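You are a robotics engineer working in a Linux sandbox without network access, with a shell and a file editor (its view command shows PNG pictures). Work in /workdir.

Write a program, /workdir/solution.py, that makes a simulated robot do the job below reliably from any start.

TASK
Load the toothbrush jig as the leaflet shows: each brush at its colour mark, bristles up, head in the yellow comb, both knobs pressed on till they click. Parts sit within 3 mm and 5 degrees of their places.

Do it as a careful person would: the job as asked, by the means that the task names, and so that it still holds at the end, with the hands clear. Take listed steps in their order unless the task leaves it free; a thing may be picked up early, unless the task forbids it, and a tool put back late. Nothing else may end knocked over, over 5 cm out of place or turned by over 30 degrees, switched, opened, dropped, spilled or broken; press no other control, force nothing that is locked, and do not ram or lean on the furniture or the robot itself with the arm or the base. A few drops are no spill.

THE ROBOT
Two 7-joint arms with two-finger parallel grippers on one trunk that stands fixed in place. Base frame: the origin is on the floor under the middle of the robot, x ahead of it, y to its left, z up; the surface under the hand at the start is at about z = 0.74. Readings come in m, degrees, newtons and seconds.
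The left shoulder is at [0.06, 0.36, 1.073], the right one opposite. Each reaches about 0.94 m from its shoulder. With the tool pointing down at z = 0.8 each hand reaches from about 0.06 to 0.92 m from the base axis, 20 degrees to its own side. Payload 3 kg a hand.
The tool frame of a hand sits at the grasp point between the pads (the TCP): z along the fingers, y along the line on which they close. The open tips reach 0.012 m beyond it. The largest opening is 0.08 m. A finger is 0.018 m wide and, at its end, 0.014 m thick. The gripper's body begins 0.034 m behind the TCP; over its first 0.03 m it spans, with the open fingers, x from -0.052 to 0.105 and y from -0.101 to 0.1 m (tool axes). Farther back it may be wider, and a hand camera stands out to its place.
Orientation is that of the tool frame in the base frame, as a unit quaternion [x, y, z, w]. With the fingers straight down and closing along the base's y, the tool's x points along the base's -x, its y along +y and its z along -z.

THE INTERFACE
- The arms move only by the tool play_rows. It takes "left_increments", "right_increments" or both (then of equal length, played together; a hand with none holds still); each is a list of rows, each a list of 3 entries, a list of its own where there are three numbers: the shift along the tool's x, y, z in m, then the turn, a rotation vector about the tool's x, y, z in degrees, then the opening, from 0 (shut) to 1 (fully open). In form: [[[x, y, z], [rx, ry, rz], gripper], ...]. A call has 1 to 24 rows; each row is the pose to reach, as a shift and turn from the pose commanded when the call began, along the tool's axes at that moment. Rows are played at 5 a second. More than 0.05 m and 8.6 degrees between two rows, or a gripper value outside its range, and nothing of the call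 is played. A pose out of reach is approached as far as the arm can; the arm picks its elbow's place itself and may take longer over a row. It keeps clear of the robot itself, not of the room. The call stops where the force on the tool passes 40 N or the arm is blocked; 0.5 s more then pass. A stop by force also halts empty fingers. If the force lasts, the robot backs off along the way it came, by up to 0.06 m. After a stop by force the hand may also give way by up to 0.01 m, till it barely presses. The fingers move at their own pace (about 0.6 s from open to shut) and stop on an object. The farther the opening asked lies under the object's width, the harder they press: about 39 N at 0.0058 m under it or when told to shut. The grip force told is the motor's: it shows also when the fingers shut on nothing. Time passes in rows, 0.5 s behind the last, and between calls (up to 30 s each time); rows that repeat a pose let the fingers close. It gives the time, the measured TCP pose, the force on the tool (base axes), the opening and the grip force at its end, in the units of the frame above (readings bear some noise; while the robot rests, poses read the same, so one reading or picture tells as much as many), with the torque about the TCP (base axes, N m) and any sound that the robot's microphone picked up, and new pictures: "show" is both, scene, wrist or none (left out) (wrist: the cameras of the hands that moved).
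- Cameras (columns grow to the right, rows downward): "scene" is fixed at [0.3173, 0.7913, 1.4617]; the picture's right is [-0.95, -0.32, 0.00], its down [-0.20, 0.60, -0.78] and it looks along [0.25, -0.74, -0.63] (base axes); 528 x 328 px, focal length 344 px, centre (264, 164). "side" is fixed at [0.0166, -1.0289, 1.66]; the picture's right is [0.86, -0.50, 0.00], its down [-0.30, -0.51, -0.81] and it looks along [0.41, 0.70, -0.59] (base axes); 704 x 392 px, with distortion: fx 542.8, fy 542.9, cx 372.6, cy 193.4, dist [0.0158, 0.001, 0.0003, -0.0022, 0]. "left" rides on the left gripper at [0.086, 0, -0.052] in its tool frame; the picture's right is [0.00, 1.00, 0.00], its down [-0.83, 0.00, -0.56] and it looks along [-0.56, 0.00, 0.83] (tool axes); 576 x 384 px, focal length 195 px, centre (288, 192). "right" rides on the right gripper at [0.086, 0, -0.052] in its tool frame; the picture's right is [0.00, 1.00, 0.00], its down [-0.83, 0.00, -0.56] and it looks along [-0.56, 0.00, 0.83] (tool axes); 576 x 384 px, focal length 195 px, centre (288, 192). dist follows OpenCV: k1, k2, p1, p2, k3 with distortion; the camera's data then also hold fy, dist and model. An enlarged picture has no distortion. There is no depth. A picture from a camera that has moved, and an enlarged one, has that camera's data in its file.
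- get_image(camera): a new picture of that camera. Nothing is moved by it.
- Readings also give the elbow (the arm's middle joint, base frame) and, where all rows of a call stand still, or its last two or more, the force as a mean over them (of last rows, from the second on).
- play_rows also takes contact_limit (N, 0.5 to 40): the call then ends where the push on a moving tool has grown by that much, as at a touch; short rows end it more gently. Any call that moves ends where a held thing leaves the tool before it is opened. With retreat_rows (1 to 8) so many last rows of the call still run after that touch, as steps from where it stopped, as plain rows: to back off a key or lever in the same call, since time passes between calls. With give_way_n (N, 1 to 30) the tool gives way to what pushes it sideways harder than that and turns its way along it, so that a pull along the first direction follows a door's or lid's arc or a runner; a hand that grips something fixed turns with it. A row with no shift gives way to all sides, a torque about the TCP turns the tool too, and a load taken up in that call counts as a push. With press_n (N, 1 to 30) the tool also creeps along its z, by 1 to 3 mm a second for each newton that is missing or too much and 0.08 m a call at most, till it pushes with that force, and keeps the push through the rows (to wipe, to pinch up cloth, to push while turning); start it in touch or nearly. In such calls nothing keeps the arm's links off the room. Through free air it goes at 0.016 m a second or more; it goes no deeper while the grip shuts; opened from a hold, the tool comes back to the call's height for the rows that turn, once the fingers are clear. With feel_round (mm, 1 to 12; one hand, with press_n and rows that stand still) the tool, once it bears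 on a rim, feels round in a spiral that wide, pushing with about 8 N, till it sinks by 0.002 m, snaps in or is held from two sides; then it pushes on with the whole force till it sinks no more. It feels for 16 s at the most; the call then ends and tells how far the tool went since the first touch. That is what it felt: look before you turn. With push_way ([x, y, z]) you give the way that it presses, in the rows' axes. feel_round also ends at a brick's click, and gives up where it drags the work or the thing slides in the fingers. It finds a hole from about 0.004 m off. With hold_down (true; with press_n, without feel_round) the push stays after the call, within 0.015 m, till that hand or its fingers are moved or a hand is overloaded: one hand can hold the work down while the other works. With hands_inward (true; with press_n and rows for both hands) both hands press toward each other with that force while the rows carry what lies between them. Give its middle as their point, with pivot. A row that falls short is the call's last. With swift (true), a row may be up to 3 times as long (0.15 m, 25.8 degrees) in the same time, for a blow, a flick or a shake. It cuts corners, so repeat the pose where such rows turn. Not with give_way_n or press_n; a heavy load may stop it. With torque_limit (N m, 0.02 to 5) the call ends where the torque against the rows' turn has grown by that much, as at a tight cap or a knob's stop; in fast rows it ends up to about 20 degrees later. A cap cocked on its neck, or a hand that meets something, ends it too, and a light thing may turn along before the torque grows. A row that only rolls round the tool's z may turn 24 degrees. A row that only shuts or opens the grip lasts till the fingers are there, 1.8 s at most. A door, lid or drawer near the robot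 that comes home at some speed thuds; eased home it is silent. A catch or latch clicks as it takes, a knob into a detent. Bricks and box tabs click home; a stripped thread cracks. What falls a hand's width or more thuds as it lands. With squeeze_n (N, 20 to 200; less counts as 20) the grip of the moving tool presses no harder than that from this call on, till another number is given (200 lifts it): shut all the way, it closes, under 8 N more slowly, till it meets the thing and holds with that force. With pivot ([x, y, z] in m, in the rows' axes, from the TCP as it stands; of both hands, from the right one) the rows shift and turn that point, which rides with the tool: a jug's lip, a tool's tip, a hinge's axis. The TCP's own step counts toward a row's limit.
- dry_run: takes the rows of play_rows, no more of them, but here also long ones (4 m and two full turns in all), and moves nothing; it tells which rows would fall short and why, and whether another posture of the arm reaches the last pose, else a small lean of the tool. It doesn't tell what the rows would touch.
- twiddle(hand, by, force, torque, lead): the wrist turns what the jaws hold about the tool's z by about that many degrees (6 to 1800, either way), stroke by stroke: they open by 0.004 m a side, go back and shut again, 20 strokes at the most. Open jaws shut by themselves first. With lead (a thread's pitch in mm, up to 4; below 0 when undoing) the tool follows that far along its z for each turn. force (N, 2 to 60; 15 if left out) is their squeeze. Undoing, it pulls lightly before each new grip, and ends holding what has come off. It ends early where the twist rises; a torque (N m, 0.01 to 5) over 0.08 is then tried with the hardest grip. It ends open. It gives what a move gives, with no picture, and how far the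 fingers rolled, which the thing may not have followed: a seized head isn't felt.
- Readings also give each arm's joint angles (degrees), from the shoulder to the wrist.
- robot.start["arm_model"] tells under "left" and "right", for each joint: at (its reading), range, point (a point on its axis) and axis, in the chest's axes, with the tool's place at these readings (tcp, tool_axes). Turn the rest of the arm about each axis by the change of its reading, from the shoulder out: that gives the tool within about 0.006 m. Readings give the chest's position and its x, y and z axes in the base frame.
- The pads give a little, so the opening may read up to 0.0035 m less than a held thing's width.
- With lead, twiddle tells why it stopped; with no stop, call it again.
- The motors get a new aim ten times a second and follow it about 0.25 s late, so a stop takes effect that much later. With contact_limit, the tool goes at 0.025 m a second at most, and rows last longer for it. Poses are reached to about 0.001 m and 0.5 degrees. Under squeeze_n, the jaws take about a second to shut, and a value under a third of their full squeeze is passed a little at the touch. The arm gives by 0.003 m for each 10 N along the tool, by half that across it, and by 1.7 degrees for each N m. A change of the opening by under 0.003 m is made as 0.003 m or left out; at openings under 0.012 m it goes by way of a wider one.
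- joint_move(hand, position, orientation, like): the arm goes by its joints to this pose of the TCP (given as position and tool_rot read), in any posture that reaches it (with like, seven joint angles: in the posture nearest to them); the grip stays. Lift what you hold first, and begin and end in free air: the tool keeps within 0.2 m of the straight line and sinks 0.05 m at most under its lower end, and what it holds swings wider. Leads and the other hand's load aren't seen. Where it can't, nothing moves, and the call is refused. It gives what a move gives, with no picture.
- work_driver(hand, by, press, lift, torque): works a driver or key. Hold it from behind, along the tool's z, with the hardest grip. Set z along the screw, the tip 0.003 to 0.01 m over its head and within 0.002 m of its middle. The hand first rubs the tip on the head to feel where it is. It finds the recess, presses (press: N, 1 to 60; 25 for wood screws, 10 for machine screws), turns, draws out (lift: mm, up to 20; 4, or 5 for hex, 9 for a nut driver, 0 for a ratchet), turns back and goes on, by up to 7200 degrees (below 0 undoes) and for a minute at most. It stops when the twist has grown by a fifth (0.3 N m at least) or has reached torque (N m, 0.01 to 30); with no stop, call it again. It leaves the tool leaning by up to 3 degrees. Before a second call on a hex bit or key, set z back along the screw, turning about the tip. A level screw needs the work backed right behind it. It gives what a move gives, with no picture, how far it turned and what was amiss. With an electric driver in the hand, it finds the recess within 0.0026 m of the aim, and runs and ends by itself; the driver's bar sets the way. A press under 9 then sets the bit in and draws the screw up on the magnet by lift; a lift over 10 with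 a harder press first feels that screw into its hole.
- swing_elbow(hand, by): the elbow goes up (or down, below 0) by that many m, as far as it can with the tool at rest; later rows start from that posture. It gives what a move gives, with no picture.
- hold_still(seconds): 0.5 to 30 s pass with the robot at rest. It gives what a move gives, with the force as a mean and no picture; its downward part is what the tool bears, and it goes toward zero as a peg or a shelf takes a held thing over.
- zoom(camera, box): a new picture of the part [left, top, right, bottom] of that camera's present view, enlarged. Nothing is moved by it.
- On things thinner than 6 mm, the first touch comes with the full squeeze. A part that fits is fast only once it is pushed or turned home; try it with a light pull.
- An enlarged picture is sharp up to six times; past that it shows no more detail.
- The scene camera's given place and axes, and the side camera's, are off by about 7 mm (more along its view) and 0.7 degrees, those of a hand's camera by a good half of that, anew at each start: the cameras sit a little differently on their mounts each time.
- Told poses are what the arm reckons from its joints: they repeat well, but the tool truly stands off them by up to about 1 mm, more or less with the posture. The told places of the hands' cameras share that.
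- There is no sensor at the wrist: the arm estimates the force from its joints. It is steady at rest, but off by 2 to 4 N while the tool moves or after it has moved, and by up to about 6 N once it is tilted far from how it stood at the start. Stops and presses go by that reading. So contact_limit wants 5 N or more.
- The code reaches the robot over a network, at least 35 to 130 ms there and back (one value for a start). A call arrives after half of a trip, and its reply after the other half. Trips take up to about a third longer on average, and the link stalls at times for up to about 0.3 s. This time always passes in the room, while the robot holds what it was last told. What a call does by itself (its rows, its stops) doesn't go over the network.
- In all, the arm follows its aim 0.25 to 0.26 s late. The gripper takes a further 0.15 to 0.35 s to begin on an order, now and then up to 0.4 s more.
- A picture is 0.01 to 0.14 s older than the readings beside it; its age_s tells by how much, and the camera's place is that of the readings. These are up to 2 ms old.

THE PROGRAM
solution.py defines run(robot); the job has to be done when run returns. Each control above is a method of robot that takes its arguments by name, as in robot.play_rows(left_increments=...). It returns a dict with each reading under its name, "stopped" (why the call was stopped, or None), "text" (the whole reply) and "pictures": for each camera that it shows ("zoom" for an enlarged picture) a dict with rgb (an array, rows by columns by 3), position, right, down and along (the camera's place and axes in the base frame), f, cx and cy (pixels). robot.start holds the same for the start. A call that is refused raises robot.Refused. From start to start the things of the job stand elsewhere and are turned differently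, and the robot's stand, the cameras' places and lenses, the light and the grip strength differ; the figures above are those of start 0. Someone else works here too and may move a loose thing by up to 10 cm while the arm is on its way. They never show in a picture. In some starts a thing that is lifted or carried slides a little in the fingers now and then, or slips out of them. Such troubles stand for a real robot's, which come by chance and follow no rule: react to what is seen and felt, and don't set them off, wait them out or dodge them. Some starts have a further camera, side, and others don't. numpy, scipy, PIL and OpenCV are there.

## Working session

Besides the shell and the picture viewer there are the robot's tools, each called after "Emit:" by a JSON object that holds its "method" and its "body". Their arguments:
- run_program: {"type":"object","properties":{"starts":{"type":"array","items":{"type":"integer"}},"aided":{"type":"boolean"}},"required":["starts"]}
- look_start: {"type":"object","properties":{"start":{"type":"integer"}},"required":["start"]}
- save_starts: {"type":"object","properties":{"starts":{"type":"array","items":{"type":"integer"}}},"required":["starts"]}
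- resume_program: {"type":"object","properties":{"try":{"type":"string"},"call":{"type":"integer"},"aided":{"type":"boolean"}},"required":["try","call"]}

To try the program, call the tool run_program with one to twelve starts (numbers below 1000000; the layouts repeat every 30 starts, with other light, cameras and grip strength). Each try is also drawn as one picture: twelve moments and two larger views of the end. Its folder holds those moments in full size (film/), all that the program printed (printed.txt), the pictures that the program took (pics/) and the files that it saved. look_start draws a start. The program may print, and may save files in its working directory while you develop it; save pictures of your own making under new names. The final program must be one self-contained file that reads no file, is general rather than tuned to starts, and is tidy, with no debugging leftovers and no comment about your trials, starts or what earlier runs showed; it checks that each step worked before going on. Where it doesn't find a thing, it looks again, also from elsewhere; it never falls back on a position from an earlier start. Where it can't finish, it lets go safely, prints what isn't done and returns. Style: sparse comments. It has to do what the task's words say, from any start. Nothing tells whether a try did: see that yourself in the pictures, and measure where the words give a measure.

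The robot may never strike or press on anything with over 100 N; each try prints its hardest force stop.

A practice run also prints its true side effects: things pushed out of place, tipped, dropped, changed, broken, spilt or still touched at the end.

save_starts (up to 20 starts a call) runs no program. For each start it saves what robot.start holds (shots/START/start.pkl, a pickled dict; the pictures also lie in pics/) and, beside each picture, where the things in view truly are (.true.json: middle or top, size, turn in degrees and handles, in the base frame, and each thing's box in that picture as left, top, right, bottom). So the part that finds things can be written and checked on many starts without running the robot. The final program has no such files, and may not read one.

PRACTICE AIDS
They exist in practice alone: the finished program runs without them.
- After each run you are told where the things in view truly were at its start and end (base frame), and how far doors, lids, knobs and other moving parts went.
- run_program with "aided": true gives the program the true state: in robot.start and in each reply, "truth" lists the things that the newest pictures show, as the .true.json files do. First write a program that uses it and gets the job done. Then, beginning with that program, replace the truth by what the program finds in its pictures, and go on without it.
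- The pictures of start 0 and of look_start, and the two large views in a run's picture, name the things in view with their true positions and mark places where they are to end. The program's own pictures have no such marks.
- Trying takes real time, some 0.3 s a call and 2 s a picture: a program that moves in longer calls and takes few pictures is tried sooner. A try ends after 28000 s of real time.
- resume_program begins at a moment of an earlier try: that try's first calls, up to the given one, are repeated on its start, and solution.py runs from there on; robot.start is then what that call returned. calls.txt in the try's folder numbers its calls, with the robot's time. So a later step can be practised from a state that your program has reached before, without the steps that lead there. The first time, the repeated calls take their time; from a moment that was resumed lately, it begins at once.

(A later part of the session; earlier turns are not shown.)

Emit:
{"method": "run_program", "body": {"starts": [62,66,67,69,70,71,72,73]}}

```text
start 62: the program ran to its end; ended at 1739 s after 943 calls; force stops 1, the hardest at 40 N; side effects: none; picture: runs/037_start62/film.png
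truly, at the start (base frame, m): handle comb middle [0.439, -0.021, 0.753], turned 76.0 degrees; neck comb middle [0.817, -0.002, 0.753], turned 96.0 degrees; sample toothbrush middle [0.43, 0.319, 0.749], turned -65.0 degrees; sample toothbrush middle [0.47, -0.335, 0.749], turned 85.0 degrees; sample toothbrush middle [0.659, 0.384, 0.749], turned 94.0 degrees; sample toothbrush middle [0.579, -0.235, 0.749], turned 83.0 degrees; sample toothbrush middle [0.825, 0.377, 0.749], turned 78.0 degrees; sample toothbrush middle [0.769, -0.29, 0.749], turned -116.0 degrees; sample toothbrush middle [0.557, 0.419, 0.749], turned 65.0 degrees; sample toothbrush middle [0.915, -0.27, 0.749], turned -114.0 degrees; sample toothbrush middle [0.674, -0.253, 0.749], turned -77.0 degrees; sample toothbrush middle [0.749, 0.42, 0.749], turned -103.0 degrees; keeper bar middle [0.869, 0.025, 0.745], turned -90.0 degrees; push knob middle [0.49, 0.165, 0.749], turned -42.0 degrees; push knob middle [0.532, -0.154, 0.749], turned 138.0 degrees
truly, at the end (base frame, m): handle comb middle [0.635, 0.049, 0.763], turned 90.0 degrees; neck comb middle [0.732, 0.05, 0.763], turned 90.0 degrees; sample toothbrush middle [0.683, 0.18, 0.775], turned 0.0 degrees; sample toothbrush middle [0.684, 0.152, 0.776], turned 1.0 degrees; sample toothbrush middle [0.684, 0.122, 0.775], turned 0.0 degrees; sample toothbrush middle [0.684, 0.035, 0.775], turned 0.0 degrees; sample toothbrush middle [0.685, 0.064, 0.775], turned 1.0 degrees; sample toothbrush middle [0.684, 0.006, 0.775], turned 0.0 degrees; sample toothbrush middle [0.684, 0.093, 0.775], turned 0.0 degrees; sample toothbrush middle [0.684, -0.023, 0.775], turned 0.0 degrees; sample toothbrush middle [0.684, -0.081, 0.775], turned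 0.0 degrees; sample toothbrush middle [0.684, -0.052, 0.775], turned 0.0 degrees; keeper bar middle [0.689, 0.05, 0.784], turned -90.0 degrees; push knob middle [0.689, 0.216, 0.799], turned -43.0 degrees; push knob middle [0.689, -0.116, 0.799], turned 137.0 degrees
faults {1, 12, 5, 14} {3, 14, 7}
Looking again: the yellow comb slipped out of the fingers.
Looking again: the green brush slipped out of the fingers.
Looking again: the orange brush slipped out of the fingers.
Looking again: the fingers met something beside the green brush.
Looking again: the brass knob slipped out of the fingers.
The jig is loaded.
real 1547 cpu 234

start 66: the program ran to its end; ended at 1199 s after 606 calls; force stops 0; side effects: none; picture: runs/037_start66/film.png
truly, at the start (base frame, m): handle comb middle [0.507, 0.013, 0.753], turned 87.0 degrees; neck comb middle [0.818, 0.027, 0.753], turned -93.0 degrees; sample toothbrush middle [0.323, 0.335, 0.749], turned -76.0 degrees; sample toothbrush middle [0.422, -0.31, 0.749], turned -127.0 degrees; sample toothbrush middle [0.622, 0.431, 0.749], turned 98.0 degrees; sample toothbrush middle [0.569, -0.256, 0.749], turned -123.0 degrees; sample toothbrush middle [0.812, 0.305, 0.749], turned -100.0 degrees; sample toothbrush middle [0.75, -0.231, 0.749], turned 77.0 degrees; sample toothbrush middle [0.532, 0.356, 0.749], turned -73.0 degrees; sample toothbrush middle [0.869, -0.273, 0.749], turned -107.0 degrees; sample toothbrush middle [0.684, -0.28, 0.749], turned -81.0 degrees; sample toothbrush middle [0.705, 0.465, 0.749], turned 102.0 degrees; keeper bar middle [0.873, 0.055, 0.745], turned -93.0 degrees; push knob middle [0.468, 0.302, 0.749], turned 119.0 degrees; push knob middle [0.397, -0.146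, 0.749], turned -69.0 degrees
truly, at the end (base frame, m): handle comb middle [0.635, 0.051, 0.763], turned 90.0 degrees; neck comb middle [0.732, 0.051, 0.763], turned 90.0 degrees; sample toothbrush middle [0.683, 0.181, 0.775], turned 0.0 degrees; sample toothbrush middle [0.683, 0.153, 0.775], turned 0.0 degrees; sample toothbrush middle [0.683, 0.123, 0.775], turned 0.0 degrees; sample toothbrush middle [0.569, -0.256, 0.749], turned -123.0 degrees; sample toothbrush middle [0.509, 0.009, 0.749], turned -88.0 degrees; sample toothbrush middle [0.75, -0.231, 0.749], turned 77.0 degrees; sample toothbrush middle [0.684, 0.094, 0.775], turned 0.0 degrees; sample toothbrush middle [0.869, -0.273, 0.749], turned -107.0 degrees; sample toothbrush middle [0.684, -0.28, 0.749], turned -81.0 degrees; sample toothbrush middle [0.705, 0.465, 0.749], turned 102.0 degrees; keeper bar middle [0.873, 0.055, 0.745], turned -93.0 degrees; push knob middle [0.468, 0.302, 0.749], turned 119.0 degrees; push knob middle [0.397, -0.146, 0.749], turned -69.0 degrees
faults {9, 2, 14, 7} {3, 11, 14}
Looking again: the yellow comb slipped out of the fingers.
Looking again: the white brush slipped out of the fingers.
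Looking again: something lies under the white brush.
Looking again: the right hand was stopped on its way.
Looking again: the right hand was stopped on its way.
Looking again: the right hand was stopped on its way.
Looking again: the right hand was stopped on its way.
Looking again: the right hand was stopped on its way.
Looking again: the right hand was stopped on its way.
Looking again: the right hand was stopped on its way.
Looking again: the right hand was stopped on its way.
Looking again: the right hand was stopped on its way.
Looking again: the right hand was stopped on its way.
Giving up: the white brush could not be seated. Not loaded: white brush, white brush, white brush, pink brush, orange brush, orange brush, red bar, brass knob, brass knob.
real 1235 cpu 239

start 67: the program ran to its end; ended at 2236 s after 1170 calls; force stops 1, the hardest at 40 N; side effects: none; picture: runs/037_start67/film.png
truly, at the start (base frame, m): handle comb middle [0.447, 0.056, 0.753], turned 97.0 degrees; neck comb middle [0.805, -0.053, 0.753], turned -92.0 degrees; sample toothbrush middle [0.527, 0.211, 0.749], turned -96.0 degrees; sample toothbrush middle [0.503, -0.251, 0.749], turned -10.0 degrees; sample toothbrush middle [0.693, 0.391, 0.749], turned 89.0 degrees; sample toothbrush middle [0.537, -0.412, 0.749], turned 83.0 degrees; sample toothbrush middle [0.857, 0.255, 0.749], turned -54.0 degrees; sample toothbrush middle [0.765, -0.333, 0.749], turned -77.0 degrees; sample toothbrush middle [0.65, 0.34, 0.749], turned 85.0 degrees; sample toothbrush middle [0.835, -0.345, 0.749], turned 86.0 degrees; sample toothbrush middle [0.643, -0.331, 0.749], turned -80.0 degrees; sample toothbrush middle [0.739, 0.261, 0.749], turned -96.0 degrees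; keeper bar middle [0.877, -0.05, 0.745], turned -90.0 degrees; push knob middle [0.394, 0.15, 0.749], turned -79.0 degrees; push knob middle [0.413, -0.146, 0.749], turned 89.0 degrees
truly, at the end (base frame, m): handle comb middle [0.635, -0.051, 0.763], turned 90.0 degrees; neck comb middle [0.732, -0.051, 0.763], turned -90.0 degrees; sample toothbrush middle [0.683, 0.08, 0.775], turned 0.0 degrees; sample toothbrush middle [0.684, 0.051, 0.775], turned 0.0 degrees; sample toothbrush middle [0.684, 0.022, 0.775], turned 0.0 degrees; sample toothbrush middle [0.685, -0.094, 0.775], turned 0.0 degrees; sample toothbrush middle [0.683, -0.036, 0.775], turned 0.0 degrees; sample toothbrush middle [0.683, -0.065, 0.775], turned 0.0 degrees; sample toothbrush middle [0.684, -0.007, 0.775], turned 0.0 degrees; sample toothbrush middle [0.683, -0.123, 0.775], turned 0.0 degrees; sample toothbrush middle [0.684, -0.181, 0.775], turned 0.0 degrees; sample toothbrush middle [0.683, -0.152, 0.775], turned 0.0 degrees; keeper bar middle [0.689, -0.049, 0.784], turned -90.0 degrees; push knob middle [0.689, 0.116, 0.799], turned -79.0 degrees; push knob middle [0.689, -0.216, 0.799], turned 88.0 degrees
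faults {8, 3, 7, 15} {3, 13, 14}
Looking again: the blue comb slipped out of the fingers.
Looking again: the white brush slipped out of the fingers.
Looking again: the white brush slipped out of the fingers.
Looking again: the fingers met something beside the pink brush.
Looking again: the white brush does not lie as it was put.
Looking again: the pink brush slipped out of the fingers.
Looking again: the pink brush slipped out of the fingers.
Looking again: the red bar slipped out of the fingers.
The jig is loaded.
real 1863 cpu 338

start 69: the program ran to its end; ended at 1365 s after 710 calls; force stops 0; side effects: none; picture: runs/037_start69/film.png
truly, at the start (base frame, m): handle comb middle [0.436, 0.019, 0.753], turned 47.0 degrees; neck comb middle [0.811, 0.017, 0.753], turned -91.0 degrees; sample toothbrush middle [0.402, 0.358, 0.749], turned 145.0 degrees; sample toothbrush middle [0.355, -0.272, 0.749], turned -119.0 degrees; sample toothbrush middle [0.659, 0.461, 0.749], turned -82.0 degrees; sample toothbrush middle [0.553, -0.315, 0.749], turned 84.0 degrees; sample toothbrush middle [0.941, 0.334, 0.749], turned 151.0 degrees; sample toothbrush middle [0.732, -0.307, 0.749], turned 85.0 degrees; sample toothbrush middle [0.582, 0.36, 0.749], turned 92.0 degrees; sample toothbrush middle [0.84, -0.311, 0.749], turned -79.0 degrees; sample toothbrush middle [0.688, -0.301, 0.749], turned 87.0 degrees; sample toothbrush middle [0.803, 0.303, 0.749], turned -89.0 degrees; keeper bar middle [0.879, 0.084, 0.745], turned -92.0 degrees; push knob middle [0.513, 0.257, 0.749], turned -173.0 degrees; push knob middle [0.546, -0.149, 0.749], turned -142.0 degrees
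truly, at the end (base frame, m): handle comb middle [0.635, 0.051, 0.763], turned 90.0 degrees; neck comb middle [0.732, 0.051, 0.763], turned -90.0 degrees; sample toothbrush middle [0.683, 0.181, 0.775], turned 0.0 degrees; sample toothbrush middle [0.684, 0.153, 0.775], turned 0.0 degrees; sample toothbrush middle [0.683, 0.124, 0.775], turned 0.0 degrees; sample toothbrush middle [0.684, 0.037, 0.775], turned 0.0 degrees; sample toothbrush middle [0.683, 0.007, 0.775], turned 0.0 degrees; sample toothbrush middle [0.684, 0.066, 0.775], turned 0.0 degrees; sample toothbrush middle [0.683, 0.095, 0.775], turned 0.0 degrees; sample toothbrush middle [0.684, -0.021, 0.775], turned 0.0 degrees; sample toothbrush middle [0.641, -0.129, 0.757], turned 35.0 degrees; sample toothbrush middle [0.683, -0.051, 0.775], turned 0.0 degrees; keeper bar middle [0.879, 0.084, 0.745], turned -92.0 degrees; push knob middle [0.513, 0.257, 0.749], turned -173.0 degrees; push knob middle [0.546, -0.149, 0.749], turned -142.0 degrees
faults {2, 12, 4, 15} {3, 5, 15}
Looking again: the blue comb slipped out of the fingers.
Looking again: the blue comb slipped out of the fingers.
Looking again: the yellow comb slipped out of the fingers.
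Looking again: the green brush slipped out of the fingers.
Looking again: the orange brush slipped out of the fingers.
Looking again: the left hand was stopped on its way.
Looking again: the left hand was stopped on its way.
Looking again: the left hand was stopped on its way.
Looking again: the left hand was stopped on its way.
Looking again: the left hand was stopped on its way.
Looking again: the left hand was stopped on its way.
Looking again: the left hand was stopped on its way.
Looking again: the left hand was stopped on its way.
Looking again: the left hand was stopped on its way.
Looking again: the left hand was stopped on its way.
Looking again: the left hand was stopped on its way.
Giving up: the orange brush could not be seated. Not loaded: orange brush, red bar, brass knob, brass knob.
real 1293 cpu 220

start 70: the program ran to its end; ended at 3107 s after 1455 calls; force stops 0; side effects: none; picture: runs/037_start70/film.png
truly, at the start (base frame, m): handle comb middle [0.539, -0.007, 0.753], turned -84.0 degrees; neck comb middle [0.814, -0.086, 0.753], turned -97.0 degrees; sample toothbrush middle [0.502, 0.304, 0.749], turned -88.0 degrees; sample toothbrush middle [0.484, -0.272, 0.749], turned 124.0 degrees; sample toothbrush middle [0.651, 0.286, 0.749], turned -92.0 degrees; sample toothbrush middle [0.574, -0.499, 0.749], turned 94.0 degrees; sample toothbrush middle [0.847, 0.275, 0.749], turned 52.0 degrees; sample toothbrush middle [0.734, -0.441, 0.749], turned -101.0 degrees; sample toothbrush middle [0.575, 0.296, 0.749], turned 68.0 degrees; sample toothbrush middle [0.8, -0.359, 0.749], turned -89.0 degrees; sample toothbrush middle [0.644, -0.381, 0.749], turned -91.0 degrees; sample toothbrush middle [0.742, 0.307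, 0.749], turned 87.0 degrees; keeper bar middle [0.881, -0.081, 0.745], turned -93.0 degrees; push knob middle [0.451, 0.015, 0.749], turned 96.0 degrees; push knob middle [0.577, -0.251, 0.749], turned -50.0 degrees
truly, at the end (base frame, m): handle comb middle [0.635, -0.049, 0.763], turned -90.0 degrees; neck comb middle [0.732, -0.05, 0.763], turned -90.0 degrees; sample toothbrush middle [0.683, 0.081, 0.775], turned 0.0 degrees; sample toothbrush middle [0.684, 0.052, 0.775], turned -1.0 degrees; sample toothbrush middle [0.683, 0.023, 0.775], turned 0.0 degrees; sample toothbrush middle [0.685, -0.093, 0.775], turned -1.0 degrees; sample toothbrush middle [0.685, -0.011, 0.771], turned 1.0 degrees; sample toothbrush middle [0.684, -0.064, 0.775], turned -1.0 degrees; sample toothbrush middle [0.684, -0.035, 0.775], turned -1.0 degrees; sample toothbrush middle [0.683, -0.122, 0.775], turned -1.0 degrees; sample toothbrush middle [0.684, -0.18, 0.775], turned -1.0 degrees; sample toothbrush middle [0.684, -0.151, 0.775], turned -1.0 degrees; keeper bar middle [0.689, -0.049, 0.784], turned -90.0 degrees; push knob middle [0.689, 0.116, 0.799], turned 96.0 degrees; push knob middle [0.689, -0.216, 0.799], turned -49.0 degrees
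faults {10, 3, 14, 7} {3, 11, 15}
Looking again: the yellow comb slipped out of the fingers.
Looking again: the yellow comb slipped out of the fingers.
Looking again: the yellow comb slipped out of the fingers.
Looking again: the white brush slipped out of the fingers.
Looking again: the green brush does not lie as it was put.
Looking again: the fingers met something beside the green brush.
Looking again: the fingers met something beside the green brush.
Looking again: the green brush is not where it should be.
Looking again: the white brush slipped out of the fingers.
Looking again: the fingers met something beside the pink brush.
Looking again: the red bar slipped out of the fingers.
The jig is loaded.
real 2657 cpu 695

start 71: the program ran to its end; ended at 2021 s after 1029 calls; force stops 0; side effects: none; picture: runs/037_start71/film.png
truly, at the start (base frame, m): handle comb middle [0.527, -0.006, 0.753], turned -94.0 degrees; neck comb middle [0.814, -0.004, 0.753], turned -90.0 degrees; sample toothbrush middle [0.311, 0.261, 0.749], turned -87.0 degrees; sample toothbrush middle [0.442, -0.216, 0.749], turned 172.0 degrees; sample toothbrush middle [0.669, 0.369, 0.749], turned 101.0 degrees; sample toothbrush middle [0.578, -0.355, 0.749], turned 109.0 degrees; sample toothbrush middle [0.813, 0.293, 0.749], turned -92.0 degrees; sample toothbrush middle [0.751, -0.311, 0.749], turned 78.0 degrees; sample toothbrush middle [0.412, 0.225, 0.749], turned 110.0 degrees; sample toothbrush middle [0.837, -0.32, 0.749], turned -68.0 degrees; sample toothbrush middle [0.663, -0.295, 0.749], turned -83.0 degrees; sample toothbrush middle [0.735, 0.306, 0.749], turned -79.0 degrees; keeper bar middle [0.88, 0.145, 0.745], turned 94.0 degrees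; push knob middle [0.36, 0.082, 0.749], turned 129.0 degrees; push knob middle [0.432, -0.146, 0.749], turned -174.0 degrees
truly, at the end (base frame, m): handle comb middle [0.635, -0.001, 0.763], turned -90.0 degrees; neck comb middle [0.732, -0.001, 0.763], turned -90.0 degrees; sample toothbrush middle [0.683, 0.13, 0.775], turned 0.0 degrees; sample toothbrush middle [0.683, 0.101, 0.775], turned 0.0 degrees; sample toothbrush middle [0.684, 0.072, 0.775], turned 0.0 degrees; sample toothbrush middle [0.684, -0.044, 0.775], turned 0.0 degrees; sample toothbrush middle [0.684, 0.043, 0.775], turned 0.0 degrees; sample toothbrush middle [0.684, -0.015, 0.775], turned 0.0 degrees; sample toothbrush middle [0.684, 0.014, 0.775], turned 0.0 degrees; sample toothbrush middle [0.684, -0.073, 0.775], turned 0.0 degrees; sample toothbrush middle [0.683, -0.131, 0.775], turned 0.0 degrees; sample toothbrush middle [0.683, -0.102, 0.775], turned 0.0 degrees; keeper bar middle [0.689, 0.0, 0.784], turned 90.0 degrees; push knob middle [0.689, 0.166, 0.799], turned 94.0 degrees; push knob middle [0.689, -0.166, 0.799], turned -173.0 degrees
faults {9, 2, 14, 6} {9, 3, 14}
Looking again: the yellow comb is not where it was.
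Looking again: the yellow comb slipped out of the fingers.
Looking again: the pink brush slipped out of the fingers.
Looking again: the white brush slipped out of the fingers.
Looking again: the pink brush slipped out of the fingers.
Looking again: the fingers met something beside the green brush.
Looking again: the fingers met something beside the green brush.
Looking again: the fingers met something beside the green brush.
Looking again: the brass knob slipped out of the fingers.
The jig is loaded.
real 1807 cpu 349

start 72: the program ran to its end; ended at 3177 s after 1539 calls; force stops 0; side effects: none; picture: runs/037_start72/film.png
truly, at the start (base frame, m): handle comb middle [0.401, 0.083, 0.753], turned 78.0 degrees; neck comb middle [0.811, 0.018, 0.753], turned -90.0 degrees; sample toothbrush middle [0.382, 0.375, 0.749], turned 168.0 degrees; sample toothbrush middle [0.469, -0.178, 0.749], turned 170.0 degrees; sample toothbrush middle [0.666, 0.345, 0.749], turned 85.0 degrees; sample toothbrush middle [0.596, -0.256, 0.749], turned 86.0 degrees; sample toothbrush middle [0.804, 0.391, 0.749], turned -75.0 degrees; sample toothbrush middle [0.753, -0.229, 0.749], turned 87.0 degrees; sample toothbrush middle [0.544, 0.325, 0.749], turned -97.0 degrees; sample toothbrush middle [0.84, -0.326, 0.749], turned 113.0 degrees; sample toothbrush middle [0.674, -0.246, 0.749], turned 107.0 degrees; sample toothbrush middle [0.731, 0.425, 0.749], turned -95.0 degrees; keeper bar middle [0.873, 0.165, 0.745], turned -93.0 degrees; push knob middle [0.501, 0.127, 0.749], turned -67.0 degrees; push knob middle [0.545, -0.06, 0.749], turned 59.0 degrees
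truly, at the end (base frame, m): handle comb middle [0.635, 0.049, 0.763], turned 90.0 degrees; neck comb middle [0.732, 0.049, 0.763], turned -90.0 degrees; sample toothbrush middle [0.683, 0.18, 0.775], turned 0.0 degrees; sample toothbrush middle [0.684, 0.151, 0.775], turned 0.0 degrees; sample toothbrush middle [0.683, 0.122, 0.775], turned 0.0 degrees; sample toothbrush middle [0.683, 0.006, 0.775], turned 0.0 degrees; sample toothbrush middle [0.683, 0.064, 0.775], turned 0.0 degrees; sample toothbrush middle [0.683, 0.035, 0.775], turned 0.0 degrees; sample toothbrush middle [0.683, 0.093, 0.775], turned 0.0 degrees; sample toothbrush middle [0.683, -0.023, 0.775], turned 0.0 degrees; sample toothbrush middle [0.683, -0.081, 0.775], turned 0.0 degrees; sample toothbrush middle [0.683, -0.052, 0.775], turned 0.0 degrees; keeper bar middle [0.689, 0.049, 0.784], turned -90.0 degrees; push knob middle [0.689, 0.216, 0.799], turned -67.0 degrees; push knob middle [0.64, -0.099, 0.785], turned 58.0 degrees
faults {1, 10, 7, 15} {3, 6, 15}
Looking again: the blue comb slipped out of the fingers.
Looking again: the yellow comb is not where it was.
Looking again: the white brush slipped out of the fingers.
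Looking again: the white brush slipped out of the fingers.
Looking again: the fingers met something beside the green brush.
Looking again: the brass knob slipped out of the fingers.
Looking again: no brass knob is in sight.
Looking again: no brass knob is within reach.
Looking again: no brass knob is in sight.
Looking again: no brass knob is within reach.
Looking again: no brass knob is within reach.
Looking again: no brass knob is within reach.
Looking again: no brass knob is within reach.
Looking again: no brass knob is in sight.
Looking again: no brass knob is in sight.
Looking again: no brass knob is in sight.
Looking again: no brass knob is within reach.
Giving up: the brass knob could not be seated. Not loaded: brass knob.
real 2431 cpu 473

start 73: the program ran to its end; ended at 4661 s after 1856 calls; force stops 2, the hardest at 52 N; side effects: none; picture: runs/037_start73/film.png
truly, at the start (base frame, m): handle comb middle [0.5, -0.017, 0.753], turned -69.0 degrees; neck comb middle [0.824, -0.02, 0.753], turned -90.0 degrees; sample toothbrush middle [0.497, 0.269, 0.749], turned -129.0 degrees; sample toothbrush middle [0.421, -0.31, 0.749], turned -81.0 degrees; sample toothbrush middle [0.675, 0.374, 0.749], turned 91.0 degrees; sample toothbrush middle [0.539, -0.276, 0.749], turned -78.0 degrees; sample toothbrush middle [0.884, 0.273, 0.749], turned -24.0 degrees; sample toothbrush middle [0.761, -0.278, 0.749], turned 85.0 degrees; sample toothbrush middle [0.598, 0.328, 0.749], turned 81.0 degrees; sample toothbrush middle [0.857, -0.343, 0.749], turned 107.0 degrees; sample toothbrush middle [0.661, -0.297, 0.749], turned -64.0 degrees; sample toothbrush middle [0.753, 0.454, 0.749], turned -118.0 degrees; keeper bar middle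 [0.871, 0.035, 0.745], turned -91.0 degrees; push knob middle [0.399, 0.082, 0.749], turned 2.0 degrees; push knob middle [0.399, -0.102, 0.749], turned 55.0 degrees
truly, at the end (base frame, m): handle comb middle [0.635, 0.05, 0.763], turned 90.0 degrees; neck comb middle [0.732, 0.051, 0.763], turned -90.0 degrees; sample toothbrush middle [0.683, 0.174, 0.78], turned -7.0 degrees; sample toothbrush middle [0.683, 0.152, 0.775], turned 0.0 degrees; sample toothbrush middle [0.684, 0.123, 0.775], turned 1.0 degrees; sample toothbrush middle [0.539, -0.276, 0.749], turned -78.0 degrees; sample toothbrush middle [0.884, 0.273, 0.749], turned -24.0 degrees; sample toothbrush middle [0.761, -0.278, 0.749], turned 85.0 degrees; sample toothbrush middle [0.641, 0.178, 0.787], turned 32.0 degrees; sample toothbrush middle [0.857, -0.343, 0.749], turned 107.0 degrees; sample toothbrush middle [0.661, -0.297, 0.749], turned -64.0 degrees; sample toothbrush middle [0.753, 0.454, 0.749], turned -118.0 degrees; keeper bar middle [0.871, 0.035, 0.745], turned -91.0 degrees; push knob middle [0.399, 0.082, 0.749], turned 2.0 degrees; push knob middle [0.399, -0.102, 0.749], turned 55.0 degrees
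faults {10, 2, 7, 15} {10, 3, 14}
Looking again: the blue comb slipped out of the fingers.
Looking again: the fingers met something beside the blue comb.
Looking again: the white brush slipped out of the fingers.
Looking again: the green brush does not lie as it was put.
Looking again: the fingers met something beside the green brush.
Looking again: no green brush is within reach.
Looking again: the fingers met something beside the green brush.
Looking again: the fingers met something beside the green brush.
Looking again: the fingers met something beside the green brush.
Looking again: the fingers met something beside the green brush.
Looking again: the fingers met something beside the green brush.
Looking again: the fingers met something beside the green brush.
Looking again: the fingers met something beside the green brush.
Looking again: the fingers met something beside the green brush.
Giving up: the green brush could not be seated. Not loaded: green brush, white brush, white brush, white brush, white brush, pink brush, orange brush, orange brush, red bar, brass knob, brass knob.
real 3821 cpu 1261
```

```bash
cd /workdir/dev; ls; wc -l p*.py; ls ../runs | tail -30
```

```text
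base0.py
bm.npy
bm.py
build.sh
cal0.npy
cal1.py
cal2.pkl
cal2.py
devlog.py
ed.py
errs.py
gb.py
geo.py
gv.py
jy.pkl
mg.py
mont.py
off.py
p1_geometry.py
p2_shapes.py
p3_vision.py
p4_hand.py
p5_plan.py
p6_job.py
rm.py
sb.py
sm.sh
t1.py
t_a.py
t_b.py
t_drop.py
t_fail.py
t_survey.py
t_tow.py
t_turn.py
td.py
tj.py
tp.py
tq.py
tr.sh
v1
v2
v3
vf.py
vv.py
  116 p1_geometry.py
  134 p2_shapes.py
  459 p3_vision.py
  169 p4_hand.py
  221 p5_plan.py
  570 p6_job.py
 1669 total
034_start35
034_start47
034_start49
034_start50
034_start53
034_start56
034_start57
034_start59
035_start60
035_start61
035_start62
035_start63
035_start64
035_start65
036_start62
036_start64
036_start66
036_start67
036_start68
036_start69
036_start70
036_start71
037_start62
037_start66
037_start67
037_start69
037_start70
037_start71
037_start72
037_start73
```

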